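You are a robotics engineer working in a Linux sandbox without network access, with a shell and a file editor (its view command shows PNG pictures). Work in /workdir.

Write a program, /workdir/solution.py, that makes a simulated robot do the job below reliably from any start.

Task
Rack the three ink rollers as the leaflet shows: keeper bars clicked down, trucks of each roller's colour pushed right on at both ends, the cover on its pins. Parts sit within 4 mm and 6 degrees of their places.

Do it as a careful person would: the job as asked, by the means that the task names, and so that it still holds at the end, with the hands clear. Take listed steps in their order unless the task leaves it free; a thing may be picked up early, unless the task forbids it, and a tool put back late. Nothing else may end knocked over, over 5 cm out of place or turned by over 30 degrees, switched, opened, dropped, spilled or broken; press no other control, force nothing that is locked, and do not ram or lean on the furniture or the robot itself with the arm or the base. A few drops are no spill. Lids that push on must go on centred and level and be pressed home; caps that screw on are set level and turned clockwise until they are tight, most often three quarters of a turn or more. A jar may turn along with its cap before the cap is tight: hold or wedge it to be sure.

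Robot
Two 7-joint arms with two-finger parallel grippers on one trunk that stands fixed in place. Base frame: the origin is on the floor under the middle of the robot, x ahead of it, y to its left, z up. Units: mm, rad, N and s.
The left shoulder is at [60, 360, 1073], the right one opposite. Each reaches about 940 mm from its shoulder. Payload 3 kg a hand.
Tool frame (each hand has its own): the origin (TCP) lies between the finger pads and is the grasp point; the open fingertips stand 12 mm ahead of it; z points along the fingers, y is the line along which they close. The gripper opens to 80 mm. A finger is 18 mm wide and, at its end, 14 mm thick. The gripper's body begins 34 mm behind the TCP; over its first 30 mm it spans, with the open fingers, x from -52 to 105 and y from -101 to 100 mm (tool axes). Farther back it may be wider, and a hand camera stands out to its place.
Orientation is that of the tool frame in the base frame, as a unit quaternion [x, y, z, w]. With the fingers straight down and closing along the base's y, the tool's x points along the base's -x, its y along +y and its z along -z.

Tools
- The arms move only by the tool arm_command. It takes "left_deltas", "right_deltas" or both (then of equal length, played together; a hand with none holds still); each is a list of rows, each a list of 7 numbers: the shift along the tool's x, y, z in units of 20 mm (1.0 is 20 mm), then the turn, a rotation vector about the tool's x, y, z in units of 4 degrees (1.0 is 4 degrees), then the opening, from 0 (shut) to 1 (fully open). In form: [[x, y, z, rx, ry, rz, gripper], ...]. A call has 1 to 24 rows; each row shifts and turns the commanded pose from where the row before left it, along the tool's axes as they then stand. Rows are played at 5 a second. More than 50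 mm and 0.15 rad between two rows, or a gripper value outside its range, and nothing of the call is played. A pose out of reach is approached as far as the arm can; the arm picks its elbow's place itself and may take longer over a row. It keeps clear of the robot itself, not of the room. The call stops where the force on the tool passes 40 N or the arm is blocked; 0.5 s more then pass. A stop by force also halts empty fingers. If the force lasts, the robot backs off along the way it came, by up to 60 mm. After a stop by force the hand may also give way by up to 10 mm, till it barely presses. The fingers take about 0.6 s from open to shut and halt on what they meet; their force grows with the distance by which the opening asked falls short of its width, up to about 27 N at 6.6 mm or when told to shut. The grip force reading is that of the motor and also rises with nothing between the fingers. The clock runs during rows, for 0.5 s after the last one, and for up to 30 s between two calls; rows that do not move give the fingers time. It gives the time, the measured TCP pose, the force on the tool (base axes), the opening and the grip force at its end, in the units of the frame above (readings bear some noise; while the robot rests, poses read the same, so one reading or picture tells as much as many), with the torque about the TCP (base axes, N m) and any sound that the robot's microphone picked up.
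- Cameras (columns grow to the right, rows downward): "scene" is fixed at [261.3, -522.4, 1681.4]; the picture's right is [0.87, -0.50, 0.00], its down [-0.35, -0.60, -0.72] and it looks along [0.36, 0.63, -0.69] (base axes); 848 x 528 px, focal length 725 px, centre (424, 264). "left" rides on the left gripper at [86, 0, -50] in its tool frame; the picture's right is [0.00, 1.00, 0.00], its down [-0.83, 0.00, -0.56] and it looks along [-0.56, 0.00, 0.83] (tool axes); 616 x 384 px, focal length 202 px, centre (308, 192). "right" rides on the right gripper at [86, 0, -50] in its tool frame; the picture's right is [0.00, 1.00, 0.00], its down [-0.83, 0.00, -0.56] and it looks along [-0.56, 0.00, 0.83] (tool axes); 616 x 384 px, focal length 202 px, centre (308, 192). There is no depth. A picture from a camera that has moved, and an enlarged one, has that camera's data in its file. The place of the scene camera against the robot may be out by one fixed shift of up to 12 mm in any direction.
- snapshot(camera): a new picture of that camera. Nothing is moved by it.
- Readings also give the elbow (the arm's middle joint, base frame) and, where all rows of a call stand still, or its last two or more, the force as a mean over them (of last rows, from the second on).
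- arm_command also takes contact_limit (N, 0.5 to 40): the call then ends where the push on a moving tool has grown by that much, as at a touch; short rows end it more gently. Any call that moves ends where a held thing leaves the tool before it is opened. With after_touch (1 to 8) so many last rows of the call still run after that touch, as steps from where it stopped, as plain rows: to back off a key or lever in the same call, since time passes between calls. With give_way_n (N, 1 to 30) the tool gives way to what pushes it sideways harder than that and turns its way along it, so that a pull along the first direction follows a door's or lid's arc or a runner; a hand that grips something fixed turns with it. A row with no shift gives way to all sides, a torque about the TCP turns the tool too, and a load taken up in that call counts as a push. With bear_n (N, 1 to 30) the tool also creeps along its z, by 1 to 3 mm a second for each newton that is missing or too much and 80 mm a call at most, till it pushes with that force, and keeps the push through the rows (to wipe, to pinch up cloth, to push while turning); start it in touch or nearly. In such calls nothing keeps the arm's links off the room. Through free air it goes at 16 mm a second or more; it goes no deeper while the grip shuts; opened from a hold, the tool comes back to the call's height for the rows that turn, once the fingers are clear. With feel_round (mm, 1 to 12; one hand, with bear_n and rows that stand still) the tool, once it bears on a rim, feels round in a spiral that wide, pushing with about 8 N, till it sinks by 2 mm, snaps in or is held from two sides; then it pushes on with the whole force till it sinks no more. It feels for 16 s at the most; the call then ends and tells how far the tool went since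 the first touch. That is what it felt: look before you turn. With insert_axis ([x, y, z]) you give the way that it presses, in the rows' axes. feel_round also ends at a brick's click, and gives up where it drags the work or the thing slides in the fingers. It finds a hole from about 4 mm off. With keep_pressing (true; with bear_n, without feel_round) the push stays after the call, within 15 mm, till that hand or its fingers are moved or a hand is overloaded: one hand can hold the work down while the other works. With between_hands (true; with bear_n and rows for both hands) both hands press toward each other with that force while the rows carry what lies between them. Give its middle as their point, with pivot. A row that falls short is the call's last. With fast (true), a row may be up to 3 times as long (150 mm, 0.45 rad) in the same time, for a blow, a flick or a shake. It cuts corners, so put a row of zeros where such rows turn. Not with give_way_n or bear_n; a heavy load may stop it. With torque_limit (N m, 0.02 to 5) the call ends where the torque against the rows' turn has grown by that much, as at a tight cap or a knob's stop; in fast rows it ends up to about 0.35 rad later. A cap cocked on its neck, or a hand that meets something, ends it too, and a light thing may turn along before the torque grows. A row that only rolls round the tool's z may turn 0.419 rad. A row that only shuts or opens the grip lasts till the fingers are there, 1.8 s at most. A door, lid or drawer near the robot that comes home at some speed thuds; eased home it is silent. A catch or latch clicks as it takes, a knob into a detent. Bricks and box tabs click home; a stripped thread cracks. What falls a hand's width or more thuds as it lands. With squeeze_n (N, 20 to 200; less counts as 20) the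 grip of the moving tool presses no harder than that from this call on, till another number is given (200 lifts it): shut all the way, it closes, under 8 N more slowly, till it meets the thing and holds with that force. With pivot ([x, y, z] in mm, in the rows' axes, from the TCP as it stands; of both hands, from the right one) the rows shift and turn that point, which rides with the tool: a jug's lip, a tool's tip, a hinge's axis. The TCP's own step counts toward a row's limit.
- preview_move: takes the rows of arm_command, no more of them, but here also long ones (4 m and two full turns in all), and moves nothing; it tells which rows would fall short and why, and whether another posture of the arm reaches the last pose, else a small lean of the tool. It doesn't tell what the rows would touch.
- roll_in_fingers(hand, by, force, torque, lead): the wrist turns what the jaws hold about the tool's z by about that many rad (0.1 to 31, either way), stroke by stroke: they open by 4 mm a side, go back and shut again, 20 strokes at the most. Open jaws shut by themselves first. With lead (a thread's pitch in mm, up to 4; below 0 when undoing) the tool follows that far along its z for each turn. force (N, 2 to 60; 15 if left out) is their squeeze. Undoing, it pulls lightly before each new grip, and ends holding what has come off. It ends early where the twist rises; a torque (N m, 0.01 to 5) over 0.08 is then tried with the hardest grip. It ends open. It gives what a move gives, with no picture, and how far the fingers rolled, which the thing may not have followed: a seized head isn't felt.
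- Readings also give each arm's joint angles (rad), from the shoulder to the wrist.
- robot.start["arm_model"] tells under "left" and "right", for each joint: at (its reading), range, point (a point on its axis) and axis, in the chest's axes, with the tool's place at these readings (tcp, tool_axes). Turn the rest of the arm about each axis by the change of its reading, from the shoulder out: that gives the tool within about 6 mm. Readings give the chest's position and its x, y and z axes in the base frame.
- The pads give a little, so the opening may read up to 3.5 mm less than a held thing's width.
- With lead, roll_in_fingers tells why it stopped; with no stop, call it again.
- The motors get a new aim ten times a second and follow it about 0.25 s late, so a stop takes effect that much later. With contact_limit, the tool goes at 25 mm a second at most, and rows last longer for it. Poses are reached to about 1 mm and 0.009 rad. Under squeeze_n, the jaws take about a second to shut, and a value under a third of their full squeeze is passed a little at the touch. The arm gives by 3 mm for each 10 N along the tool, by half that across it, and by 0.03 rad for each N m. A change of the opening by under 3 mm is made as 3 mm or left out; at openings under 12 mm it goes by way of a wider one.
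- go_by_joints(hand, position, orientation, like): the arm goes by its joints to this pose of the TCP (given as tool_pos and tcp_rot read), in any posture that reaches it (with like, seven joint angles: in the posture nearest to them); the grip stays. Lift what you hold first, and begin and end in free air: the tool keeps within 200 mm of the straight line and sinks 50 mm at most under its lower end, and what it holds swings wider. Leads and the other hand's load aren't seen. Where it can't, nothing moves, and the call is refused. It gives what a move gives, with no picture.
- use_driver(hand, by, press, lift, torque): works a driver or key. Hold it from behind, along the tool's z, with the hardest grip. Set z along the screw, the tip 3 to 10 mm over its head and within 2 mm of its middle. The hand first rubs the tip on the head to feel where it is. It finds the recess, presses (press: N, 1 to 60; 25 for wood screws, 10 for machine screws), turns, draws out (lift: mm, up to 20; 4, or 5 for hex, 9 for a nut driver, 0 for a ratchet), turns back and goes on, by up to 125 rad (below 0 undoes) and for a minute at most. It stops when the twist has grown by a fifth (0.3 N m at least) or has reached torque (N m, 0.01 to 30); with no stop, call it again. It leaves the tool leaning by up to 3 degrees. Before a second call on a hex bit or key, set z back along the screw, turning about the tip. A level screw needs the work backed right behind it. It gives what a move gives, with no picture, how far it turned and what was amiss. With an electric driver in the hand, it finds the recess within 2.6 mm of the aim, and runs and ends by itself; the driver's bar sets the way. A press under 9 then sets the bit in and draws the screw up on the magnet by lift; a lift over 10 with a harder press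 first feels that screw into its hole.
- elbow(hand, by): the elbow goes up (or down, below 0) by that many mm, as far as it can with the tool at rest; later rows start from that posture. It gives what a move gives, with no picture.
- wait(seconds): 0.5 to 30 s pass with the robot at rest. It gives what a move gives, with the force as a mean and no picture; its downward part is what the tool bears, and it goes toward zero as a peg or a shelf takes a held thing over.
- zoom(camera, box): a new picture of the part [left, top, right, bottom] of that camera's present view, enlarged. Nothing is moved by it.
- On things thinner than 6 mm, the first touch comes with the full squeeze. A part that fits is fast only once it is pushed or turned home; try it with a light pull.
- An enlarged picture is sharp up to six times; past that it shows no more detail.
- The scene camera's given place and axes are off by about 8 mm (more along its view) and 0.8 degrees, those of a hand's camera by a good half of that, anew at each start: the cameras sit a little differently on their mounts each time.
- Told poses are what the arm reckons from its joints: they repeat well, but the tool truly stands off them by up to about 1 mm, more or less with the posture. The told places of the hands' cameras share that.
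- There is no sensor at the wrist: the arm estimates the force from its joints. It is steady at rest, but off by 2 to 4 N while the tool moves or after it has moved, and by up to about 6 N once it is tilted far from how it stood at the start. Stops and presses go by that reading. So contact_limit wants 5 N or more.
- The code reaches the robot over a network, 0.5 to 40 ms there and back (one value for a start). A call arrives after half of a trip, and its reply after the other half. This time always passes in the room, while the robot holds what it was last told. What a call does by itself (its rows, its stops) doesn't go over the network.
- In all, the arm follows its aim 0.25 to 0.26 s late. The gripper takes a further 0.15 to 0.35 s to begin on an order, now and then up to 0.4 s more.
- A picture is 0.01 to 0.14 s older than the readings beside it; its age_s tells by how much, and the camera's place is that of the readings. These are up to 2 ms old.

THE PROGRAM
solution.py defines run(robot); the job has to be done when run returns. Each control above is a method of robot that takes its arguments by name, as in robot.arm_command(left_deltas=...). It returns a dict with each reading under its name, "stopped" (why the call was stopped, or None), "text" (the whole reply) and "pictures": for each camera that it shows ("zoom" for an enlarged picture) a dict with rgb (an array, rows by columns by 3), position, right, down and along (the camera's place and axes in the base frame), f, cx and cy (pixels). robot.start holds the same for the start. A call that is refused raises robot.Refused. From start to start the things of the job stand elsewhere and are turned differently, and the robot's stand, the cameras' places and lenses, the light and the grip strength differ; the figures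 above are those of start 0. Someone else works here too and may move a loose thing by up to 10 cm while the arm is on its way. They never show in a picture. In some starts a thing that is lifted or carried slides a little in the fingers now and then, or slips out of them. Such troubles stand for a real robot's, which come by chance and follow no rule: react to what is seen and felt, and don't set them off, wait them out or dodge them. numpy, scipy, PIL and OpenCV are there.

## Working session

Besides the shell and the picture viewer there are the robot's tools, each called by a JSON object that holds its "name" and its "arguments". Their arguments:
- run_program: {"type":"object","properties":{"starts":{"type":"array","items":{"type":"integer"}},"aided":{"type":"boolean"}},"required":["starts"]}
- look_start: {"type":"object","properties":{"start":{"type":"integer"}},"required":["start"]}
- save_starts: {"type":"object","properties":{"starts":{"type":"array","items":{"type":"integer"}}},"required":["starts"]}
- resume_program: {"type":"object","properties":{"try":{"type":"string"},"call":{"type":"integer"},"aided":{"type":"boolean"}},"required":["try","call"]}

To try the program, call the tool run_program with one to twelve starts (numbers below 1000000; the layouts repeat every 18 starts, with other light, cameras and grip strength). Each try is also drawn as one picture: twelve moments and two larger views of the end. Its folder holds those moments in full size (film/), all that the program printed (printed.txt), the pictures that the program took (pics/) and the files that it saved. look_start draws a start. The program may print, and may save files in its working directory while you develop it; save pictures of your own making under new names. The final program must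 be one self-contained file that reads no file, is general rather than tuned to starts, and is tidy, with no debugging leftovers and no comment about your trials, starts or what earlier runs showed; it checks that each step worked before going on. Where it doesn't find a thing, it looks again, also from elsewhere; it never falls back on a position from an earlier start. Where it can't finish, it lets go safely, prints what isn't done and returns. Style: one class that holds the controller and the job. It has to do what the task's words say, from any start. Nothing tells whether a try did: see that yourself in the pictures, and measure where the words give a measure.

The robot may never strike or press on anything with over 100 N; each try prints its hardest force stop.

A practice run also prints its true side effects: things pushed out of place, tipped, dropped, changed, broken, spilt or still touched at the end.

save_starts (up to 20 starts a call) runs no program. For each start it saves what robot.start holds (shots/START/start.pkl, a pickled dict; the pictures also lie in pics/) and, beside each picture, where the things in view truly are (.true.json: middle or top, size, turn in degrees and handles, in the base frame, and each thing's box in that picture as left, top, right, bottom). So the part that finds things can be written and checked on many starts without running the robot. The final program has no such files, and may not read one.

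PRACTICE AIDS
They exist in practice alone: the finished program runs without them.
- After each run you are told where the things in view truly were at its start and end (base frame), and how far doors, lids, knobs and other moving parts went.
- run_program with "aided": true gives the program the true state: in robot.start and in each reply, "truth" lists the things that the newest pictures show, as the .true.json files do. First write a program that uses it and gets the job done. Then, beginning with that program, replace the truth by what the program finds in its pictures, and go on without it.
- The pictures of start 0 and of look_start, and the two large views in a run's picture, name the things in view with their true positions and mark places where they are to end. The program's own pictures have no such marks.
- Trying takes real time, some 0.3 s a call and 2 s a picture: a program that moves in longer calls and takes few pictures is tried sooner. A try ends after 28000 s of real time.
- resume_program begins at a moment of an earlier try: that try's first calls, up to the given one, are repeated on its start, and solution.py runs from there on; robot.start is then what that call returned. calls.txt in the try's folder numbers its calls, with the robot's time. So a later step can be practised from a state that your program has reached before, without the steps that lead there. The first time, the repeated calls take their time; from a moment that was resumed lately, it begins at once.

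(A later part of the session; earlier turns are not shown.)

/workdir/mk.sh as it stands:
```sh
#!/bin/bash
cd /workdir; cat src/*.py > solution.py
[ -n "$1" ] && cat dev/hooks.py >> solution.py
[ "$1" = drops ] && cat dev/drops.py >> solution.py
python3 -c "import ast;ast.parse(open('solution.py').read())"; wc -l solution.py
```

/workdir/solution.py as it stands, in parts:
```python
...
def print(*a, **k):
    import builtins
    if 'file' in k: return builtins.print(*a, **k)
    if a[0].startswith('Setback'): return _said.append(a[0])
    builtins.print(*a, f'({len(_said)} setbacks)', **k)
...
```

```bash
cd /workdir && wc -l src/*.py && sed -n 1,420p src/d_job.py
```

```text
  293 src/a_geom.py
  297 src/b_see.py
  644 src/c_class.py
  540 src/d_job.py
 1774 total

    # ------------------------------------------------------------ planning

    def room(self, hand, pose, grip, obstacles, part=None):
        """How much spare room (up to 3 mm) the hand has on its way to a grasp. The fingers may touch the part."""
        skin_points, wanted = hand_skin(grip.opening)
        wanted, least = np.r_[wanted, 70.0], 3.0
        on_ground = np.where(wanted < 2, -1.0, wanted)
        for back in range(0, 61, 10):
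            tool = backed(pose @ grip.pose, back)
            points = np.vstack([carry(tool, skin_points), self.wrist(hand, tool)])
            least = min(least, (points[:, 2] - on_ground).min() - self.board.pose[2, 3] + 12)
            for thing in obstacles:
                if least <= self.graze:
                    return least
                local, margin = carry(inv(thing.pose), points), on_ground if thing is self.board else wanted
                near = np.maximum(thing.body.low - local, local - thing.body.high).max(1) < margin + 3
                near &= wanted > 2 * (thing is part)
                least = (gaps(thing.body, local[near]) - margin[near]).min(initial=least)
        return least

    def easiest(self, hand, grip, choices, budget, obstacles, part=None):
        """The cheapest of these (cost, pose) choices for a part that the hand can get to with this grasp."""
        def cost_of(cost, pose):
            tool = pose @ grip.pose
            change = distance(tool, self.aim[hand]) / 300 + norm(rotation_of(inv(tool) @ self.aim[hand])) / 60
            return cost + self.strain(hand, tool) + change * (part is not None), pose

        best = budget, None
        for cost, pose in sorted((cost_of(*choice) for choice in choices), key=lambda choice: choice[0]):
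            spare = self.room(hand, pose, grip, obstacles, part) if cost < best[0] else self.graze
            cost += (3 - spare) ** 2 + 60 * (spare < 0)
            if spare > self.graze and cost < best[0]:
                best = cost, pose
        return best

    def plan(self, parts, goals, final, obstacles, best=NO_PLAN):
        """The easiest way to take one of the parts to one of the (cost, pose) goals, if it beats the best so far."""
        least = min((cost for cost, _ in goals), default=np.inf)
        for grip, part, hand in product(sorted(GRASPS[parts[0].kind], key=lambda g: g.cost), parts, HANDS):
            if grip.final or not final:
                starts = [(grip.cost, pose) for pose in twins(part.kind, part.pose) if grip.cost + least < best.cost]
                cost, start = self.easiest(hand, grip, starts, best.cost - least, obstacles, part)
                if start is not None:
                    cost, goal = self.easiest(hand, grip, [(cost + c, g) for c, g in goals], best.cost,
                                              without(obstacles, part))
                    if goal is not None:
                        best = Record(cost=cost, part=part, hand=hand, grasp=grip, start=start, goal=goal, final=final)
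        return best

    def seats(self, task):
        seat = self.rack.pose @ task.seat
        return [(0, pose) for pose in (spun if task.kind == "truck" else twins)(task.kind, seat)]

    def rests(self, parts):
        """Poses in which such a part can be put down at the free places in front of the board, with their costs."""
        body, poses = parts[0].body, []
        others = np.vstack([carry(thing.pose, skin(block(thing.body.low, thing.body.high), 20))
                            for thing in self.things if thing.kind != "board" and (thing is not parts[0] or parts[1:])]
                           + self.clues)
        for rank, spot in enumerate(SPOTS.get(parts[0].kind, SPOTS["other"])):
            for cost, rest in PUTS[parts[0].kind]:
                points = carry(rest, body.points)
                place = self.board.pose @ shift(*spot, -12 - points[:, 2].min())
                free = (np.abs(carry(inv(place), others)) - np.abs(points).max(0))[:, :2].max(1).min()
                if free > 20:
                    poses.append((15 + cost + rank + (free < 55) * (80 - free), place @ rest))
        return poses

    def make_way(self, part, depth):
        """A plan that takes something away which keeps the hand from the part."""
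        fixed = [thing for thing in self.things if thing.state != "loose" or thing is part]
        alone = self.plan([part], self.rests([part]), False, fixed)
        for other in without(self.things, part) if alone is not NO_PLAN else []:
            if other.state == "loose" and self.room(alone.hand, alone.start, alone.grasp, [other]) <= 0:
                plan = self.plan([other], self.rests([other]), False, self.things)
                if plan is NO_PLAN and depth:
                    plan = self.make_way(other, depth - 1)
                if plan is not NO_PLAN:
                    return plan
        return NO_PLAN

    def in_the_way(self, task):
        """The loose thing that keeps the task's part or the hand from the seat, if one does."""
        points = np.vstack([surface(SHAPES[task.kind], self.rack.pose @ shift(*-out * task.way) @ task.seat)
                            for out in range(0, ENTRY[task.kind][0] + 1, 4)])
        shut = all(self.easiest(hand, grip, self.seats(task), np.inf, self.things)[1] is None
                   for grip, hand in product(GRASPS[task.kind], HANDS) if grip.final)
        near = [(clearance([thing], points, 100), thing) for thing in self.things if thing.state == "loose"]
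        gap, nearest = min(near, key=lambda pair: pair[0], default=(100, None))
        return [nearest] if gap < (100 if shut else 2) else []

    def entered(self, part, task):
        """Whether a loose part already sits on the last stretch of the way into the task's seat."""
        pose = inv(self.rack.pose) @ part.pose
        offset, (ahead, narrows) = task.seat[:3, 3] - pose[:3, 3], ENTRY[task.kind]
        return (norm(np.cross(offset, task.way)) < 2.5 and offset @ task.way < ahead - narrows + 1
                and norm(np.cross(pose[:3, 1], task.seat[:3, 1])) < 0.08)

    def fingertips(self, part, way, length):
        """A way for shut fingertips to shove the part along from behind, or to reach in over it and draw it out."""
        others, points = without(self.things, part), surface(part.body, part.pose)
        core, side = carry(part.pose, corners(part.body.solids[0])), np.cross(UP, way)
        middle, offsets = core.mean(0) * (1, 1, 0), points - core.mean(0)
        tail = middle + way * (offsets[np.abs(offsets @ side) < 16] @ way).min() + (points[:, 2].min() + 4) * UP
        top = middle + core[:, 2].max() * UP + 22 * part.pose[:3, 1] * (part.kind == "bar" and part.pose[2, 2] > 0.7)
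        behind = [(tail - way * back + side * aside, length + back - 12, 0)
                  for aside in (0, 7, -7, 17, -17) for back in (25, 60, 100, 140)]
        over = [(top + way * ahead, length, reach) for ahead in (0, 6) for reach in (1, 25)]
        heading, yaws = np.degrees(np.arctan2(way[1], way[0])), sorted(range(0, 360, 15), key=lambda yaw: yaw % 90 > 0)
        for yaw, (spot, stroke, reach), tips, hand in product(yaws, behind[:12] + over + behind[12:], SHUT_TIPS, HANDS):
            pose, entry = shift(*spot) @ turn(z=heading + yaw), shift(*way * reach + 4 * UP * (reach > 0))
            tool = pose @ tips.pose
            if (all(self.strain(hand, shift(*way * step) @ tool) < 20 for step in (0, stroke))
                    and self.room(hand, entry @ pose, tips, self.things) > 0
                    and all(clearance(others, carry(tool, hand_skin(0)[0]) + way * step, 1) > 0
                            for step in np.linspace(0, stroke, 12))):
                return Record(hand=hand, tool=tool, entry=entry @ tool, way=way, stroke=stroke, reach=reach)
        return None

    def plan_shove(self, part):
        """The shortest shove that takes the part to where it can be grasped, if there is one."""
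        others, points = without(self.things, part), surface(part.body, part.pose)
        axis = (part if part.kind in ("roller", "bar") else self.rack).pose[:3, 1] * (1, 1, 0)
        contact = clearance(others, points, 0) - 1
        for length, yaw in product((25, 50, 80, 110, 140), (90, 0, 180, 270)):
            way = carry(turn(z=yaw), axis / norm(axis))
            moved = make_thing(part.kind, part.colour, shift(*way * (length - 10)) @ part.pose)
            if (clearance(others, np.vstack([points + way * step for step in range(0, length, 4)]), 0) > contact
                    and self.plan([moved], self.rests([part]), False, others + [moved]) is not NO_PLAN):
                shove = self.fingertips(part, way, length)
                if shove:
                    return shove
        return None

    def choose(self, parts, task):
        """A plan that takes one of the parts to the task's seat, or to where it's easier to get at, or frees it."""
        seats = self.seats(task) if task and (task.kind, task.colour) == (parts[0].kind, parts[0].colour) else []
        rests = [(cost + (6 * (task.tries - 1) if seats else 0), pose) for cost, pose in self.rests(parts)]
        plan = self.plan(parts, rests, False, self.things, self.plan(parts, seats, True, self.things))
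        for part in parts:
            plan = self.make_way(part, 2) if plan is NO_PLAN else plan
        if plan is NO_PLAN:
            shove = next(filter(None, map(self.plan_shove, parts)), None)
            if shove:
                self.shove(shove)
            for part in parts:
                self.lose(part)
            self.graze = max(self.graze + GRAZE, 4 * GRAZE)
            raise RuntimeError(f"there is no clear way to take the {parts[0].kind}")
        return plan

    def awkward(self):
        """A bar that lies on its side, or a small part that a filled rack would keep the hands from, if any."""
        filled = self.things + [make_thing(task.kind, task.colour, self.rack.pose @ task.seat)
                                for task in self.tasks if task.kind != "cover"]
        for part in self.things:
            if part.state == "loose" and part.kind in ("bar", "truck"):
                rests, lying = self.rests([part]), part.kind == "bar" and part.pose[2, 2] < 0.7
                hard = Record(cost=30 + min((cost for cost, _ in rests), default=0))
                if rests and (lying or self.plan([part], rests, False, filled, hard) is hard):
                    return [part]
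        return []

    # ------------------------------------------------------------ handling

    def vantage(self, hand, part, hover):
        """The hover pose or, if the part is hidden from there, one that looks down on it from another side."""
        points = carry(part.pose, part.body.edges[:, :3])
        above = [shift(*part.pose[:3, 3]) @ turn(z=yaw) @ DOWN @ shift(-50, 0, -130) for yaw in range(0, 360, 45)]
        for pose in [hover] + sorted(above, key=lambda pose: norm(rotation_of(inv(hover) @ pose))):
            view = make_view(self.robot.start["pictures"][hand], hand, pose, self.opening[hand])
            if self.strain(hand, pose) < np.inf and self.hidden(view, points, part).mean() < 0.4:
                return pose
        return hover

    def look_closely(self, hand, part):
        """Measure the part from just above it. Returns it, or None if it isn't there any more."""
        view = self.look(hand, bounds(part.body, part.pose, 22))
        pose, score = self.track(view, part, [(0, part.pose)])
        if score > FAIR:
            part.pose = pose
        else:
            self.forget(part)
        self.refresh(view)
        for found in sorted(self.loose(part.kind, part.colour), key=lambda other: distance(other.pose, part.pose)):
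            if distance(found.pose, part.pose) < 20:
                return found
        self.lose(part)
        return None

    def approach(self, parts, task):
        """Bring a hand over one of the parts. Returns a plan that a close look and the robot's reach confirm."""
        plan = self.choose(parts, task)
        for looks in range(4):
            hand, hover = plan.hand, backed(plan.start @ plan.grasp.pose, 60)
            self.opening[hand] = 60.0
            self.travel(hand, self.vantage(hand, plan.part, hover))
            part = self.look_closely(hand, plan.part)
            if part is None:
                self.shunned.append((hand, hover))
                raise RuntimeError(f"the {plan.part.kind} isn't where it was")
            start = min(twins(part.kind, part.pose), key=lambda pose: norm(rotation_of(inv(pose) @ plan.start)))
            spare = self.room(hand, start, plan.grasp, self.things, part)
            if looks and close(start, plan.start, 5, 10) and spare > self.graze:
                plan.part, plan.start = part, start
            else:
                plan = self.choose([part], task)
            tools = [pose @ plan.grasp.pose for pose in (plan.start, plan.goal)]
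            if plan.hand == hand and plan.part is part and close(backed(tools[0], 60), hover, 20, 20):
                if self.reaches(hand, tools):
                    return plan
                self.shunned.append((hand, tools[self.reaches(hand, tools[:1])]))
                self.cramped[hand] = True
                plan = self.choose([part], task)
        raise RuntimeError(f"no way to take the {plan.part.kind} held up")

    def feel_down(self, hand, pose):
        """Come down by touch from 60 mm above the pose, lining up half way. Returns whether the hand got there."""
        way = pose[:3, 3] - backed(pose, 1)[:3, 3]
        if self.push(hand, way, 30, 10, 5):
            return False
        self.line_up(hand, backed(pose, 30))
        return not self.push(hand, way, 30, 8, 3) or distance(self.tool(hand), pose) < 4

    def pinch(self, hand, part, pose, grip):
        """Bring the open fingers round the part, which lies at this pose, and shut them."""
        tool, aside = pose @ grip.pose, shift(*pose[:3, 2] * grip.snug)
        self.opening[hand], self.graze = grip.opening, GRAZE
        self.follow(hand, self.route(hand, self.aim[hand], backed(aside @ tool, 60), 20))
        if not self.feel_down(hand, aside @ tool):
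            self.shunned.append((hand, tool))
            self.graze = 0.0
            raise RuntimeError(f"the fingers met something on the way to the {part.kind}")
        if grip.snug:
            self.push(hand, -pose[:3, 2], grip.snug + 0.7, 6, 1)
        self.set_fingers(hand, 0.0)
        if abs(self.gap(hand) - grip.width + 1) > 2.5:
            self.set_fingers(hand, grip.opening)
            raise RuntimeError(f"the fingers didn't get hold of the {part.kind}")
        part.state, part.hand, part.width, part.setbacks = "held", hand, grip.width, 0
        part.grasp, part.grip = grip, inv(grip.pose)
        self.held = part

    def shove(self, plan):
        """Bring the shut fingertips behind a part or on to its top, move it along, and leave it."""
        hand, entry = plan.hand, plan.entry
        self.opening[hand] = 0.0
        self.travel(hand, backed(entry, 60))
        arrived = self.feel_down(hand, entry)
        if arrived and not plan.reach:
            self.push(hand, plan.way, plan.stroke, 12, 5)
            self.play(hand, steps(self.aim[hand], entry, 12))
        elif arrived:
            if not self.push(hand, -plan.way, plan.reach, 6, 1.5) and self.push(hand, -UP, 12, 6, 1.5):
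                self.play(hand, steps(self.aim[hand], shift(*plan.way * plan.stroke) @ self.aim[hand], 5),
                          bear_n=5, insert_axis=(-entry[2, :3]).tolist())
            else:
                self.play(hand, steps(self.aim[hand], entry, 5))
        self.play(hand, steps(self.aim[hand], backed(self.aim[hand], 12), 2))

    def way_out(self):
        """The least level shift after which the held part and the hand can go straight up."""
        part, others = self.held, without(self.things, self.held)
        points = np.vstack([surface(part.body, part.pose), carry(self.aim[part.hand], hand_skin(part.width)[0][::3])])
        contact = clearance(others, points, 0) - 1
        for aside in (pose[:3, 3] for pose in around(np.eye(4), (48, 48), 8)):
            path = np.vstack([np.linspace(0 * aside, aside, 6), aside + np.outer(range(4, 80, 4), UP)])
            if all(clearance(others, points + step + 2 * UP, 0) > contact for step in path):
                return aside
        return np.zeros(3)

    def take(self, plan):
        """Pinch the part and lift it, drawing it out first from under whatever is above it."""
        hand = plan.hand
        self.pinch(hand, plan.part, plan.start, plan.grasp)
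        aside = self.way_out()
        for move in (2 * UP, aside, 23 * UP) if aside.any() else (25 * UP,):
            if self.push(hand, move / norm(move), norm(move), 18, 5):
                self.release(0)
                raise RuntimeError(f"the {plan.part.kind} is caught on something")

    def release(self, back):
        part, self.held = self.held, None
        part.state = "loose"
        self.set_fingers(part.hand, part.grasp.opening)
        self.follow(part.hand, steps(self.aim[part.hand], backed(self.aim[part.hand], back), 12))

    def measure_held(self):
        """Measure how the part sits in the fingers."""
        part = self.held
        tool, meant = self.tool(part.hand), inv(part.grasp.pose)
        view = self.look(part.hand, bounds(part.body, tool @ meant, 16))
        tilts = (0, -5, 5) if part.kind == "roller" else (0, -8, 8, -16, 16)
        slides = sorted(product((0, -4, 4, -8, 8, -12, 12), (0, 4, -4, 8), tilts), key=norm)
        starts = [tool @ part.grip] + [tool @ shift(x, 0, z) @ turn(y=tilt) @ meant for x, z, tilt in slides[1:]]
        pose, score = self.best_fit([(view, part)], starts, doubt(PLAY[part.kind], tool), 0.55,
                                    lambda fitted: close(fitted, tool @ meant, 14, 1.8 * tilts[-1]))
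        if score < 0.38:
            raise RuntimeError(f"the {part.kind} can't be made out in the fingers")
        part.pose, part.grip = pose, inv(tool) @ pose

    def move_rack(self, pose):
        self.rack.pose = pose
        for task in self.tasks:
            if task.thing:
                task.thing.pose = pose @ task.seat

    def measure_rack(self, hand):
        """Measure where the rack stands now, in a wide search if it is lost. Returns how far it has moved."""
        before, (reach, yaws) = self.rack.pose, (120, range(-24, 25, 3)) if self.rack_lost else (12, (0, -4, 4))
        self.rack.body = rack_shape([task.seat for task in self.tasks if task.kind == "bar" and task.thing])
        view = self.look(hand, bounds(self.rack.body, before, reach + 12))
        starts = [pose @ turn(z=yaw) for pose in around(before, (reach, reach), 6) for yaw in yaws]
        if self.rack_lost:
            starts = self.scan(view, np.array(starts))
            self.move_rack(starts[0])
        pose, score = self.best_fit([(view, self.rack)], starts, doubt((3, 3, 0.7, 0.05, 0.05, 1.5)), 0.55)
        self.rack_lost = self.rack_lost + 1 if score < 0.42 else 0
        self.move_rack(before if self.rack_lost else pose)
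        if self.rack_lost:
            raise RuntimeError("the rack isn't where it was")
        return distance(pose, before)

    def put_down(self, goal):
        """Set the held part down on the table, feeling for anything that may lie there."""
        part = self.held
        self.travel(part.hand, shift(z=50) @ goal @ inv(part.grip))
        if self.push(part.hand, -UP, 38, 8, 3) and part.pose[2, 3] > goal[2, 3] + 14:
            self.clues.append(goal[:3, 3])
            raise RuntimeError(f"something lies where the {part.kind} was to be put down")
        self.push(part.hand, -UP, 20, 6, 1.5)
        self.release(50)
        axis = part.pose[:3, np.abs(part.pose[2, :3]).argmax()]
        part.pose = nudged(part.pose, np.r_[0, 0, 0, np.degrees(np.cross(axis * np.sign(axis[2]), UP))])
        part.pose[2, 3] += self.ground(part.pose[:3, 3]) - carry(part.pose, part.body.points)[:, 2].min()

    def drive_home(self, task):
        """Push the held part along its way into the seat. Returns whether it got there."""
        part, way = self.held, self.rack.pose[:3, :3] @ task.way

        def short():
            return (self.rack.pose @ task.seat - part.pose)[:3, 3] @ way

        ahead, narrows = ENTRY[task.kind]
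        if short() > ahead - narrows:
            self.push(part.hand, way, short() - ahead + narrows, 8, 1.5)
        if short() > ahead - narrows + 2.5:
            return False
        self.sounds.clear()
        if short() > 4:
            self.push(part.hand, way, short() - 3, 12, 3)
        if short() > 5.5 or task.kind == "truck":
            return short() <= 5.5
        if task.kind == "bar":
            for limit in (28, 36):
                for _ in range(6):
                    if "snap" not in "".join(self.sounds) and self.push(part.hand, way, 3, limit, 0.75):
                        break
            return "snap" in "".join(self.sounds)
        self.push(part.hand, way, short() + (5 if task.kind == "cover" else 2.5), 14, 1)
        return short() < 3.5

    def seat(self, task, goal):
        """Bring the held part into its seat."""
        part, hand, spin = self.held, self.held.hand, inv(self.rack.pose) @ goal

        def entry(sideways=(0, 0)):
            offset = np.dot(sideways, [(1, 0, 0), np.cross(task.way, (1, 0, 0))]) - ENTRY[task.kind][0] * task.way
            return self.rack.pose @ shift(*offset) @ spin @ inv(part.grip)

        for sideways in RETRIES:
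            self.over_rack(hand, lambda: shift(z=35) @ entry())
            self.follow(hand, steps(self.aim[hand], shift(z=30) @ entry(sideways), 12))
            if self.push(hand, -UP, 30, 12, 5):
                self.clues.insert(0, part.pose[:3, 3])
                raise RuntimeError(f"something lies in the way of {task.name}")
            self.line_up(hand, entry(sideways), 20 if task.kind == "truck" else 60)
            start = self.aim[hand]
            if self.drive_home(task):
                return
            self.follow(hand, steps(self.aim[hand], start, 5))
        raise RuntimeError(f"{task.name} won't go into its seat")

    def over_rack(self, hand, pose_of):
        """Bring the hand to a pose that depends on the rack's, and measure its load and the rack from there."""
        for _ in range(3):
            self.travel(hand, pose_of())
            if self.held:
                self.measure_held()
            if self.measure_rack(hand) < 10:
                break

    def press_on(self, task):
        """Push a truck along its shaft, right up to the rack's wall."""
        options = [(*self.easiest(hand, ASTRIDE, self.seats(task), np.inf, self.things, task.thing), hand)
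                   for hand in HANDS]
        cost, pose, hand = min(options, key=lambda option: option[0])
        if pose is None:
            raise RuntimeError(f"there is no clear way to {task.name}")
        beyond = inv(self.rack.pose) @ pose @ ASTRIDE.pose
        task.thing.hand, self.opening[hand] = hand, 60.0
        self.over_rack(hand, lambda: shift(z=35) @ self.rack.pose @ beyond)
        self.opening[hand] = ASTRIDE.opening
        self.line_up(hand, self.rack.pose @ beyond)
        self.push(hand, self.rack.pose[:3, :3] @ task.way, 20, 8, 1.5)
        self.follow(hand, steps(self.aim[hand], self.rack.pose @ beyond, 6))
        self.opening[hand] = 60.0
        self.follow(hand, steps(self.aim[hand], shift(z=35) @ self.aim[hand], 12))

    def offset_from_seat(self, task):
        """Measure a part at its seat. Returns its offset in the seat's frame, or None if it isn't seen there."""
        part, seat = task.thing, self.rack.pose @ task.seat
        view = self.look(part.hand, bounds(part.body, seat, 20))
        starts = [shift(*-out * self.rack.pose[:3, :3] @ task.way) @ seat for out in range(0, ENTRY[task.kind][0], 4)]
        spread = (0.7, 2, 0.5, 1, 1, 1) if task.kind in ("roller", "truck") else (1, 1, 1.5, 0.7, 0.7, 0.7)
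        part.pose, score = self.best_fit([(view, part)], starts, doubt(spread, seat), FAIR)
        if score < 0.35 or self.contradicts(view, paint_map(view, self.grey[part.hand]), part):
            return None
        return inv(seat) @ part.pose
```

```bash
cd /workdir && sed -n 420,545p src/d_job.py
```

```text
        return inv(seat) @ part.pose

    def confirm(self, task):
        """See that the part is in its seat. If it isn't, it counts as loose again."""
        for _ in range(2 if task.kind == "truck" else 1):
            if task.kind == "truck":
                self.press_on(task)
            offset = self.offset_from_seat(task)
            if offset is not None and norm(offset[:3, 3]) < 3 and angle(offset[:3, 1], (0, 1, 0)) < 4.5:
                task.thing.pose, task.done = self.rack.pose @ task.seat, True
                return
        self.lose(task.thing)
        task.thing = None
        raise RuntimeError(f"{task.name} isn't in its seat")

    def recover(self):
        """Draw both hands up, put down what is held, and look for what has been lost."""
        for hand in HANDS:
            self.aim[hand] = self.tool(hand)
            if self.raised(self.aim[hand])[2, 3] > self.aim[hand][2, 3]:
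                self.play(hand, steps(self.aim[hand], backed(self.aim[hand], 60), 15))
        if self.held:
            part = self.held
            goal = self.easiest(part.hand, part.grasp, self.rests([part]), np.inf, without(self.things, part))[1]
            part.grip, part.setbacks = inv(part.grasp.pose), part.setbacks + 1
            if goal is None or part.setbacks > 2:
                self.push(part.hand, -UP, 200, 8, 4)
                self.release(50)
                self.lose(part)
            else:
                self.put_down(goal)
        if self.rack_lost:
            self.opening["left"] = 80.0
            above = self.rack.pose @ shift(z=240) @ turn(z=-45 * ((self.rack_lost - 1) % 4)) @ DOWN
            self.travel("left", self.within_reach("left", above))
            self.measure_rack("left")
        mislaid, self.mislaid = self.mislaid, []
        for part, yaw in product(mislaid, (0, 90, -90)):
            if self.missing(part.kind, part.colour) > 0:
                self.survey(part.pose[:3, 3], yaw)
        if all(self.missing(*part) <= 0 for part in PARTS):
            self.clues = []

    # ------------------------------------------------------------ the job

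    def attempt(self, action):
        """Do an action from a safe start, and report what goes wrong in it."""
        try:
            self.recover()
            action()
        except (RuntimeError, self.robot.Refused) as trouble:
            print(f"Setback: {trouble}.")

    def persist(self, tries, done, action):
        """Repeat an action till its end is reached. Returns whether it is."""
        for _ in range(tries):
            if done():
                break
            self.attempt(action)
        return done()

    def move_out(self):
        """Bring an awkward part to the free table."""
        parts = self.awkward()
        if parts:
            plan = self.approach(parts, None)
            self.take(plan)
            self.put_down(plan.goal)

    def advance(self):
        """Take a part for the first open task to its seat, or one move nearer to it."""
        task = next(task for task in self.tasks if not task.done)
        task.tries += 1
        if not task.thing:
            if not self.loose(task.kind, task.colour) or task.tries in (2, 6):
                self.search(task.kind, task.colour)
            if not self.loose(task.kind, task.colour):
                raise LookupError(f"{task.name} is nowhere to be seen")
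            first = self.in_the_way(task) or 1 < task.tries < 8 and self.awkward()
            plan = self.approach(first or self.loose(task.kind, task.colour), task)
            if plan.final and self.entered(plan.part, task):
                self.pinch(plan.hand, plan.part, plan.start, plan.grasp)
                self.drive_home(task)
            else:
                self.take(plan)
                if not plan.final:
                    return self.put_down(plan.goal)
                self.seat(task, plan.goal)
            self.release(55)
            plan.part.state, task.thing = "seated", plan.part
        self.confirm(task)

    def work(self):
        if not self.persist(3, lambda: self.tasks, self.get_ready):
            return
        for x, y in SWEEP[2::-1]:
            self.attempt(lambda: self.survey(carry(self.board.pose, (x, y, 0))))
        self.persist(12, lambda: not (self.held or self.mislaid or self.awkward()), self.move_out)
        # A truck that goes on at the right can draw its roller along, so those at the left are pressed on again.
        left_trucks = [task for task in self.tasks if task.kind == "truck" and task.seat[1, 3] > 0]
        for task in self.tasks[:-1] + left_trucks + self.tasks[-1:]:
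            task.done, self.shunned = False, []
            if not self.persist(16, lambda: task.done, self.advance):
                return

    def parked(self):
        return not self.held and all(distance(self.tool(hand), PARK[hand]) < 20 for hand in HANDS)

    def run(self):
        try:
            self.work()
        except LookupError as missing:
            print(f"Giving up: {missing}.")
        finally:
            self.persist(5, self.parked, lambda: [self.park(hand) for hand in HANDS])
        undone = [task.name for task in self.tasks if not task.done] if self.tasks else ["the whole job"]
        print("Not done: " + ", ".join(undone) + "." if undone else "The rollers are racked and covered.")


def run(robot):
    RollerJob(robot).run()
```

```bash
cd /workdir && ./mk.sh && awk 'length>120{print FILENAME": "FNR}' solution.py; python3 -m pyflakes solution.py 2>&1 | head; grep -n "open(\|pickle\|import \|print(" solution.py; grep -n "#" solution.py | head -80
```

```text
1774 solution.py
python3.13: No module named pyflakes
7:from contextlib import suppress
8:from functools import lru_cache
9:from itertools import permutations, product
10:from types import SimpleNamespace as Record
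12:import cv2
13:import numpy as np
14:from numpy.linalg import inv, norm
15:from scipy.linalg import eigh
16:from scipy.ndimage import maximum_filter1d
17:from scipy.spatial.transform import Rotation
1705:            print(f"Setback: {trouble}.")
1766:            print(f"Giving up: {missing}.")
1770:        print("Not done: " + ", ".join(undone) + "." if undone else "The rollers are racked and covered.")
20:# ---------------------------------------------------------------- poses
77:DOWN = turn(y=180)  # fingers down, camera on the robot's side
81:# ---------------------------------------------------------------- shapes
148:    if body.rounds[0, 2]:  # the near rim of a round end doesn't show from the side
296:# ---------------------------------------------------------------- pictures
298:MOUNT = shift(86.2, 0, -50.4) @ turn(z=90) @ turn(x=-34.2)  # a hand camera in its tool's frame
347:# Mean and scatter of log(R / G), log(B / G) and log(G), all taken against the board's grey.
414:# The ways a thing can rest on a level top. One pose of each group is tried against its edges.
440:BENCH = 750.0  # a bench's usual height, where the search for the rack begins
443:# The scores of a fit that leaves no doubt, of one to act on, and of the poorest that counts as a sighting.
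448:# ---------------------------------------------------------------- grasps
450:GRAZE = -1.5  # the least spare room with which a grasp is still tried by touch, while there is a choice
452:TIP = 12.0  # how far the fingertips stand ahead of the tool's origin
453:ACROSS = turn(z=-90) @ DOWN  # closing along a thing's x, with the camera toward its +y
496:# Shut fingertips at a point, with their ends or, if they lean, with their lower edge.
499:ASTRIDE = grasp(shift(y=32) @ ACROSS, 16, 0, 0, False)  # beyond a seated truck, a finger on each side of its shaft
500:# How far a thing may sit off its grasp, along and about the tool's axes.
503:# How far before its seat a thing is lined up, and for how much of the way it may catch on something.
505:# The ways to put a thing down on the table, each with its cost. A tilted thing drops on to its foot when let go.
506:# A bar that has to stay on its side doesn't point its pin away from the robot: from there it can't be righted.
561:# ---------------------------------------------------------------- the job
566:# Places to look down on, in the board's frame: first the board itself, then the table round it.
569:# Tool places over the rack (x, y, z, yaw, opening) from which a camera is measured.
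572:# Free places on the table in front of the board, in the board's frame.
575:# Sideways corrections for a thing that has caught on the way to its seat.
611:    # ------------------------------------------------------------ moving
783:    # ------------------------------------------------------------ measuring
907:    # ------------------------------------------------------------ finding
1026:            if thing.kind == "bar" and other[1] < SURE:  # a bar that leans may rest on an edge
1042:        # The shadows in the rack's corners look somewhat like black trucks.
1147:    # ------------------------------------------------------------ getting ready
1236:    # ------------------------------------------------------------ planning
1399:    # ------------------------------------------------------------ handling
1697:    # ------------------------------------------------------------ the job
1752:        # A truck that goes on at the right can draw its roller along, so those at the left are pressed on again.
```

```bash
cd /workdir && python3 - <<'E'
import ast,re,collections
src=open('solution.py').read()
t=ast.parse(src)
defs=[]
for n in ast.walk(t):
    if isinstance(n,(ast.FunctionDef,ast.ClassDef)): defs.append(n.name)
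for n in t.body:
    if isinstance(n,ast.Assign):
        for x in n.targets:
            for y in ast.walk(x):
                if isinstance(y,ast.Name): defs.append(y.id)
    if isinstance(n,(ast.Import,ast.ImportFrom)):
        for a in n.names: defs.append(a.asname or a.name)
for d in defs:
    if len(re.findall(r'\b'+re.escape(d)+r'\b',src))<2: print('unused',d)
# attributes set but never read
st=collections.Counter(); ld=collections.Counter()
for n in ast.walk(t):
    if isinstance(n,ast.Attribute):
        (st if isinstance(n.ctx,ast.Store) else ld)[n.attr]+=1
print([a for a in st if not ld[a]])
# unused locals
for f in ast.walk(t):
    if isinstance(f,ast.FunctionDef):
        s={n.id for n in ast.walk(f) if isinstance(n,ast.Name) and isinstance(n.ctx,ast.Store)}|{a.arg for a in f.args.args}
        l={n.id for n in ast.walk(f) if isinstance(n,ast.Name) and isinstance(n.ctx,ast.Load)}
        if s-l-{'_','self'}: print(f.name,s-l-{'_','self'})
print([n.name for n in t.body if isinstance(n,ast.ClassDef)])
E
sed -n 1,8p solution.py; md5sum solution.py
```

```text
unused __init__
[]
calibrate {'score'}
press_on {'cost'}
['RollerJob']
"""Rack three ink rollers as the leaflet shows, with two arms and their hand cameras.

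Poses are 4 x 4 matrices in the base frame. Lengths are in mm, angles in degrees.
Things are found by colour, measured by fitting their edges, and taken with a grasp
that is clear and in reach both where they lie and where they are to go.
"""
from contextlib import suppress
from functools import lru_cache
c935ca174907f5012a4a6558c8ac051a  solution.py
```

```bash
cd /workdir && sed -n 1,330p src/c_class.py
```

```text
class RollerJob:
    """The controller of both arms, and the job that it does with them."""

    def __init__(self, robot):
        self.robot, self.reading = robot, robot.start
        self.aim = {hand: self.tool(hand) for hand in HANDS}
        self.opening = dict.fromkeys(HANDS, 80.0)
        self.mount = dict.fromkeys(HANDS, MOUNT)
        self.grey = {}
        model = robot.start["arm_model"]
        self.shoulder = {hand: np.add(robot.start["chest position"], model[hand]["point"][0]) for hand in HANDS}
        self.mid_roll = {hand: np.degrees(np.mean(model[hand]["range"][6])) * np.sign(model[hand]["axis"][6][2])
                         for hand in HANDS}
        self.things, self.rack, self.board, self.held = [], None, None, None
        self.rack_lost, self.graze = 0, GRAZE
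        self.tasks, self.clues, self.mislaid, self.shunned, self.sounds = [], [], [], [], []
        self.cramped = dict.fromkeys(HANDS, False)

    # ------------------------------------------------------------ moving

    def tool(self, hand):
        pose = shift(*self.reading[hand + "_tool_pos"])
        pose[:3, :3] = Rotation.from_quat(self.reading[hand + "_tcp_rot"]).as_matrix()
        return pose

    def gap(self, hand):
        return self.reading[hand + "_finger_gap"]

    def rows(self, hand, poses):
        moves = [inv(last) @ pose for last, pose in zip([self.aim[hand]] + poses, poses)]
        return [[*map(float, move[:3, 3] / 20), *map(float, rotation_of(move) / 4), self.opening[hand] / 80]
                for move in moves]

    def play(self, hand, poses, **options):
        """Take the hand through these poses, one a row. Returns why it stopped early, if it did."""
        stop = None
        while poses and not stop:
            batch, poses = poses[:24], poses[24:]
            self.reading = self.robot.arm_command(**{hand + "_deltas": self.rows(hand, batch)}, **options)
            self.sounds.append(str(self.reading.get("heard") or ""))
            if "pop" in self.sounds[-1]:
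                self.unseat("bar")
            stop = self.reading["stopped"]
            self.aim[hand] = self.tool(hand) if stop else batch[-1]
        held = self.held
        if held and held.hand == hand:
            held.pose = self.tool(hand) @ held.grip
            if abs(self.gap(hand) - held.width + 1) > 3:
                self.lose(held)
                raise RuntimeError(f"the {held.kind} slipped out of the fingers")
        return stop

    def follow(self, hand, poses):
        """Move through free air, and come to rest at the last pose."""
        stop = self.play(hand, poses + poses[-1:])
        if not stop and distance(self.tool(hand), poses[-1]) > 2.5:
            self.correct(hand, poses[-1], 1.0)
        if stop or distance(self.tool(hand), poses[-1]) > 5:
            self.aim[hand], self.cramped[hand] = self.tool(hand), not stop
            self.shunned.append((hand, poses[-1]))
            raise RuntimeError(f"the {hand} hand didn't get where it was sent ({stop or 'out of reach'})")

    def correct(self, hand, pose, gain):
        now = self.tool(hand)
        error = np.r_[pose[:3, 3] - now[:3, 3], rotation_of(pose @ inv(now))]
        return self.play(hand, steps(self.aim[hand], nudged(self.aim[hand], gain * error), 20) + [
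            nudged(self.aim[hand], gain * error)])

    def line_up(self, hand, pose, span=20.0):
        """Go straight to the pose, and trim until points this far out along the tool's y are true."""
        self.follow(hand, steps(self.aim[hand], pose, 12))
        ends = [(0, span, 0), (0, -span, 0)]
        for trial in range(7):
            if norm(carry(self.tool(hand), ends) - carry(pose, ends), axis=1).max() < 0.45 + 0.06 * trial:
                break
            self.correct(hand, pose, 0.7)

    def push(self, hand, way, length, limit, step):
        """Go straight on in steps of this size, till the way is done or the push has grown by the limit."""
        return self.play(hand, steps(self.aim[hand], shift(*way * length) @ self.aim[hand], step), contact_limit=limit)

    def set_fingers(self, hand, opening):
        """Open or shut the fingers, and once more if that has pushed the hand aside."""
        self.opening[hand] = opening
        if self.play(hand, [self.aim[hand]] * 3):
            self.play(hand, [self.aim[hand]] * 3)

    def wrist(self, hand, pose):
        """The middle of the wrist when the tool is at this pose."""
        flange = carry(pose, (0, 0, -207))
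        inward = self.shoulder[hand] - flange
        inward -= (inward @ pose[:3, 2]) * pose[:3, 2]
        return flange + 88 * inward / norm(inward)

    def heading(self, hand, pose):
        """The tool's turn about the vertical, counted as the last joint winds, and how far that is off its middle."""
        upright = inv(turn(*lean(pose))) @ pose
        outward = pose[:3, 3] - self.shoulder[hand]
        middle = np.degrees(np.arctan2(outward[1], outward[0])) + self.mid_roll[hand]
        off = (np.degrees(np.arctan2(-upright[1, 0], -upright[0, 0])) - middle + 180) % 360 - 180
        return middle + off, off

    def strain(self, hand, pose):
        """A cost for the arm's being at this pose, which is infinite out of reach."""
        stretch, tilt = norm(self.wrist(hand, pose) - self.shoulder[hand]), angle(-UP, pose[:3, 2])
        twist = abs(self.heading(hand, pose)[1])
        if not 230 < stretch < 710 or tilt > 47 or twist > 150 - tilt / 3:
            return np.inf
        failures = sum(other == hand and close(pose, bad, 70, 7) for other, bad in self.shunned)
        return tilt / 4 + max(0.0, stretch - 670) / 5 + max(0.0, twist - 125) / 5 + 25 * failures

    def raised(self, pose):
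        """The pose, lifted to where the hand and its load pass over everything."""
        base = self.rack.pose[2, 3] if self.rack else BENCH
        return shift(z=max(0.0, base + 140 + angle(-UP, pose[:3, 2]) - pose[2, 3])) @ pose

    def skimming(self, pose):
        """The pose, lifted only so far that the hand and its load are well clear of everything."""
        part, high = self.held, self.raised(pose)
        points = np.vstack([hand_skin(part.width)[0][::5], surface(part.body, part.grip, 12)])
        pose = shift(z=max(0.0, self.board.pose[2, 3] + 55 - carry(pose, points)[:, 2].min())) @ pose
        while pose[2, 3] < high[2, 3] and clearance(without(self.things, part), carry(pose, points), 20) < 20:
            pose = shift(z=8) @ pose
        return pose

    def detour(self, start, end):
        """The shortest way between two points that keeps a load from passing over the open rack, if there is one."""
        def open_to(way):
            points = carry(inv(self.rack.pose), np.vstack([np.linspace(a, b, 40) for a, b in zip(way, way[1:])]))
            return np.abs(points[:, :2]).max(1).min() > 100

        posts = carry(self.rack.pose, list(product((-140, 125), (-140, 140), [start[2] - self.rack.pose[2, 3]])))
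        ways = [np.array([start, *via, end]) for count in range(3) for via in permutations(posts, count)]
        return min(filter(open_to, ways), key=lambda way: norm(np.diff(way, axis=0), axis=1).sum(), default=ways[0])

    def route(self, hand, start, end, step):
        """Up, across with the wrist turning the way that its joint allows, and down."""
        if close(start, end, 32, 21):
            return steps(start, end, step)
        way = np.array([start[:3, 3], end[:3, 3]])
        way = self.detour(*way) if self.held else way
        marks = np.r_[0, np.cumsum(norm(np.diff(way, axis=0), axis=1) + 1e-6)]
        first, last = (np.r_[lean(pose), self.heading(hand, pose)[0]] for pose in (start, end))
        count = int(max(marks[-1], 5.5 * (norm(last[:3] - first[:3]) + abs(last[3] - first[3]))) / step) + 1
        across = []
        for share in np.linspace(0, 1, count + 1):
            *leaning, heading = first + share * (last - first)
            place = [np.interp(share * marks[-1], marks, values) for values in way.T]
            pose = shift(*place) @ turn(*leaning) @ turn(z=heading) @ DOWN
            across.append(self.skimming(pose) if self.held else self.raised(pose))
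        heights = maximum_filter1d([pose[2, 3] for pose in across], 3)
        across = [shift(z=height - pose[2, 3]) @ pose for pose, height in zip(across, heights)]
        return [pose for leg in zip([start] + across, across + [end]) for pose in steps(*leg, 1.1 * step)]

    def travel(self, hand, pose):
        """Bring the hand to the pose, with the other one out of its way."""
        other = HANDS[hand == "left"]
        if distance(self.aim[other], PARK[other]) > 20:
            self.park(other)
        self.unwind(hand)
        self.follow(hand, self.route(hand, self.aim[hand], pose, 30 if self.held else 44))

    def park(self, hand):
        self.unwind(hand)
        self.follow(hand, self.route(hand, self.aim[hand], PARK[hand], 44))

    def unwind(self, hand):
        """If the arm's joints have wound up, or it has fallen short, sort them out where the upper arm is upright."""
        first, _, third, _, fifth = self.reading[hand + "_joint angles"][:5]
        if first * third < 0 and min(abs(first), abs(third)) > 1.2 or abs(fifth) > 2.5 or self.cramped[hand]:
            place = [515.0, 360.0 if hand == "left" else -360.0, BENCH + 170]
            self.play(hand, self.route(hand, self.aim[hand], shift(*place) @ DOWN, 30))
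            with suppress(self.robot.Refused):
                self.reading = self.robot.elbow(hand=hand, by=200)
                self.reading = self.robot.go_by_joints(hand=hand, position=place, orientation=[0, 1, 0, 0],
                                                       like=list(self.robot.start[hand + "_joint angles"]))
            self.aim[hand], self.cramped[hand] = self.tool(hand), False

    def reaches(self, hand, poses):
        """Whether the robot itself finds all the way through these poses in reach."""
        path = [self.aim[hand]]
        for pose in poses:
            legs = self.route(hand, path[-1], pose, 44)
            path += [legs[i] for i in np.unique(np.linspace(0, len(legs) - 1, 7).round().astype(int))[1:]] or legs
        try:
            return "every row is in reach" in self.robot.preview_move(
                **{hand + "_deltas": self.rows(hand, path[1:])})["text"]
        except self.robot.Refused:
            return False

    # ------------------------------------------------------------ measuring

    def look(self, hand, points=None):
        """A picture by the hand's camera, enlarged on these points."""
        tool, box = self.tool(hand), np.array([[0, 0], [616, 384]])
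        if points is not None:
            lens = self.robot.start["pictures"][hand]
            spots = pixels(Record(f=lens["f"], centre=np.array([lens["cx"], lens["cy"]])),
                           carry(inv(tool @ self.mount[hand]), points))
            box = np.array([np.clip(spots.min(0), 0, box[1] - 60), np.clip(spots.max(0), 60, box[1])])
        picture = self.robot.zoom(camera=hand, box=[int(round(edge)) for edge in box.ravel()])["pictures"]["zoom"]
        return make_view(picture, hand, tool, self.gap(hand))

    def camera(self, view):
        return view.tool @ self.mount[view.hand]

    def project(self, view, points):
        return pixels(view, carry(inv(self.camera(view)), points))

    def cast(self, view, spot, height):
        """The point at this height that a pixel shows."""
        camera = self.camera(view)
        ray = camera[:3, :3] @ np.r_[(spot - view.centre) / view.f, 1]
        return camera[:3, 3] + ray * (height - camera[2, 3]) / min(ray[2], -0.05)

    def hidden(self, view, points, thing=None):
        """Which of the points are out of the picture, or behind something other than the thing."""
        camera, spots = self.camera(view), self.project(view, points)
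        out = (carry(inv(camera), points)[:, 2] < 10) | (spots < 3).any(1) | (spots > view.limits - 4).any(1)
        for other in [view.fingers] + [t for t in self.things if t.kind not in ("cover", "board") and t is not thing]:
            back, margin = inv(other.pose), 1.2 if other is view.fingers else -0.8
            out[~out] = hides(other.body, carry(back, points[~out]), carry(back, camera[:3, 3]), margin)
        return out

    def trace(self, view, thing, pose):
        """The thing's edges in the picture, and how far they move as the thing or the camera does."""
        camera, edges = self.camera(view), thing.body.edges
        if thing is not view.fingers:
            eye = carry(inv(pose), camera[:3, 3])
            edges = outline(thing.body, eye)
            edges = edges[~hides(thing.body, edges[:, :3], eye, -0.35) | (thing.kind == "cover") & (edges[:, 2] < 4)]
            edges = edges[~self.hidden(view, carry(pose, edges[:, :3]), thing)]
        relative, back = inv(camera) @ pose, camera[:3, :3].T
        points = carry(relative, edges[:, :3])
        planes = np.cross(points, edges[:, 3:] @ relative[:3, :3].T)
        planes /= norm(planes[:, :2], axis=1, keepdims=True) + 1e-9
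        slopes = view.f * planes / points[:, 2:]
        levers = np.radians(np.cross(points - relative[:3, 3], slopes))
        return Record(view=view, spots=pixels(view, points), normals=planes[:, :2],
                      by_thing=np.hstack([slopes @ back, levers @ back]) * (thing is not view.fingers),
                      by_camera=-np.hstack([slopes, np.radians(np.cross(points, slopes))]))

    def fit(self, sights, pose, unsure, play=(0,) * 6, rounds=(1, 0.5, 0.25)):
        """Fit a pose to (view, thing) pairs. Returns it with a score (0 to 1) for the edges that are seen there.

        The score is low where few edges are seen, or none of those that fix the pose in some direction.
        `unsure` is the doubt about the pose, and `play` how far the camera may be off on its mount.
        Random draws find the neighbourhood in the given rounds, then least squares settle it.
        """
        hand, free = sights[0][0].hand, np.r_[unsure.any(0), play] > 0
        mount, change = self.mount[hand], np.zeros(12)
        for index, size in enumerate((*rounds, 0.4, 0.25, 0.12, 0.06, 0.03)):
            now = nudged(pose, unsure @ change[:6])
            traces = [self.trace(view, thing, view.tool if thing is view.fingers else now) for view, thing in sights]
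            traces = [t for t in traces if len(t.spots)]
            if sum(len(t.spots) for t in traces) < 12:
                return pose, 0.0
            slopes = np.vstack([np.hstack([t.by_thing @ unsure, t.by_camera * play]) for t in traces])
            widths = norm(slopes, axis=1) * size
            reach = int(min(2.5 * np.median(widths), 120)) + 4
            profiles = [edge_profiles(t.view, t.spots, t.normals, reach) for t in traces]
            offsets, contrast = profiles[0][0], np.vstack([profile for _, profile in profiles])
            if index < len(rounds):
                merit = maximum_filter1d(np.sqrt(np.clip(contrast - 1.5, 0, 9)), 2 * int(np.median(widths) / 3) + 1)
                draws = size * np.hstack([DRAWS, DRAWS]) * free
                cells = np.clip(np.rint(2 * (slopes @ draws.T + reach)).astype(int), 0, 4 * reach)
                votes = np.take_along_axis(merit, cells, 1).mean(0)
                change += draws[(votes - 0.01 * ((change + draws) ** 2).sum(1)).argmax()]
            else:
                width = np.clip(widths / 2, 1.5, None)
                found, peak = nearest_edges(offsets, contrast, width)
                step = np.zeros(12)
                for _ in range(4):
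                    trust = np.minimum(peak / 12, 1) / (1 + (2.5 * (found - slopes @ step) / width) ** 2)
                    step = np.linalg.solve(slopes.T * trust @ slopes + np.eye(12), slopes.T * trust @ found - change)
                change += step
            self.mount[hand] = mount @ nudged(np.eye(4), change[6:] * play)
        scale = np.median([norm(t.by_camera[:, :3], axis=1).mean() for t in traces])
        seen = (contrast_along(traces, found) < peak / 2) & (np.abs(found - slopes @ step) < np.clip(scale / 4, 1, 2))
        weakest = eigh(*(rows.T @ rows + np.eye(6) for rows in (slopes[seen, :6], slopes[:, :6])))[0][0]
        return nudged(pose, unsure @ change[:6]), np.sqrt(seen.mean() * min(weakest, seen.mean()))

    def best_fit(self, sights, starts, unsure, enough=SURE, trust=lambda pose: 1.0):
        """The best fit from several starting poses, each score being weighed by the trust in its pose."""
        best = starts[0], 0.0
        for start in starts:
            pose, score = self.fit(sights, start, unsure)
            if score > best[1]:
                best = max(best, (pose, score * trust(pose)), key=lambda result: result[1])
            if best[1] > enough:
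                break
        return best

    def scan(self, view, poses):
        """The few among very many poses at which the picture best shows the top of the rack, with what is in it."""
        bodies = [(SHAPES["rack"], np.eye(4))] + [(task.thing.body, task.seat) for task in self.tasks if task.thing]
        edges = np.vstack([carry_edges(seat, outline(body, 1e4 * UP)) for body, seat in bodies])
        for body, seat in bodies:
            edges = edges[~hides(body, carry(inv(seat), edges[:, :3]), 1e4 * UP, -0.35) & (edges[:, 5] == 0)]
        tones, merits = cv2.GaussianBlur(view.tones, (0, 0), 1.2), []
        for batch in np.array_split(inv(self.camera(view)) @ poses, len(poses) // 500 + 1):
            spots, ahead = (pixels(view, points @ batch[:, :3, :3].transpose(0, 2, 1) + batch[:, None, :3, 3])
                            for points in (edges[:, :3], edges[:, :3] + edges[:, 3:]))
            along = 1.5 * (ahead - spots) / norm(ahead - spots, axis=2, keepdims=True)
            changes = [norm(sample(tones, spots + way) - sample(tones, spots - way), axis=2)
                       for way in (along[..., ::-1] * (-1, 1), along)]
            across, lengthwise = np.sqrt(np.minimum(changes, 25))
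            merits += list(((across - lengthwise) * ((spots > 0) & (spots < view.limits)).all(2)).mean(1))
        best = []
        for index in np.argsort(merits)[:-300:-1]:
            if all(distance(poses[index], other) > 15 for other in best):
                best.append(poses[index])
        return best[:6]

    # ------------------------------------------------------------ finding

    def silhouette(self, view, pose, point_sets):
        return [self.project(view, carry(pose, points)) for points in point_sets]

    def ground(self, point):
        """The height of the board or, beside it, of the table."""
        x, y, _ = carry(inv(self.board.pose), point)
        return self.board.pose[2, 3] - (0 if abs(x) < 155 and abs(y) < 390 else 12)

    def tops(self, view, spot, kind):
        """The heights that something seen at this pixel may rest on. There are none beyond the table."""
        def seen_on(thing, height):
            return carry(inv(thing.pose), self.cast(view, spot, thing.pose[2, 3] + height))[:2]
```

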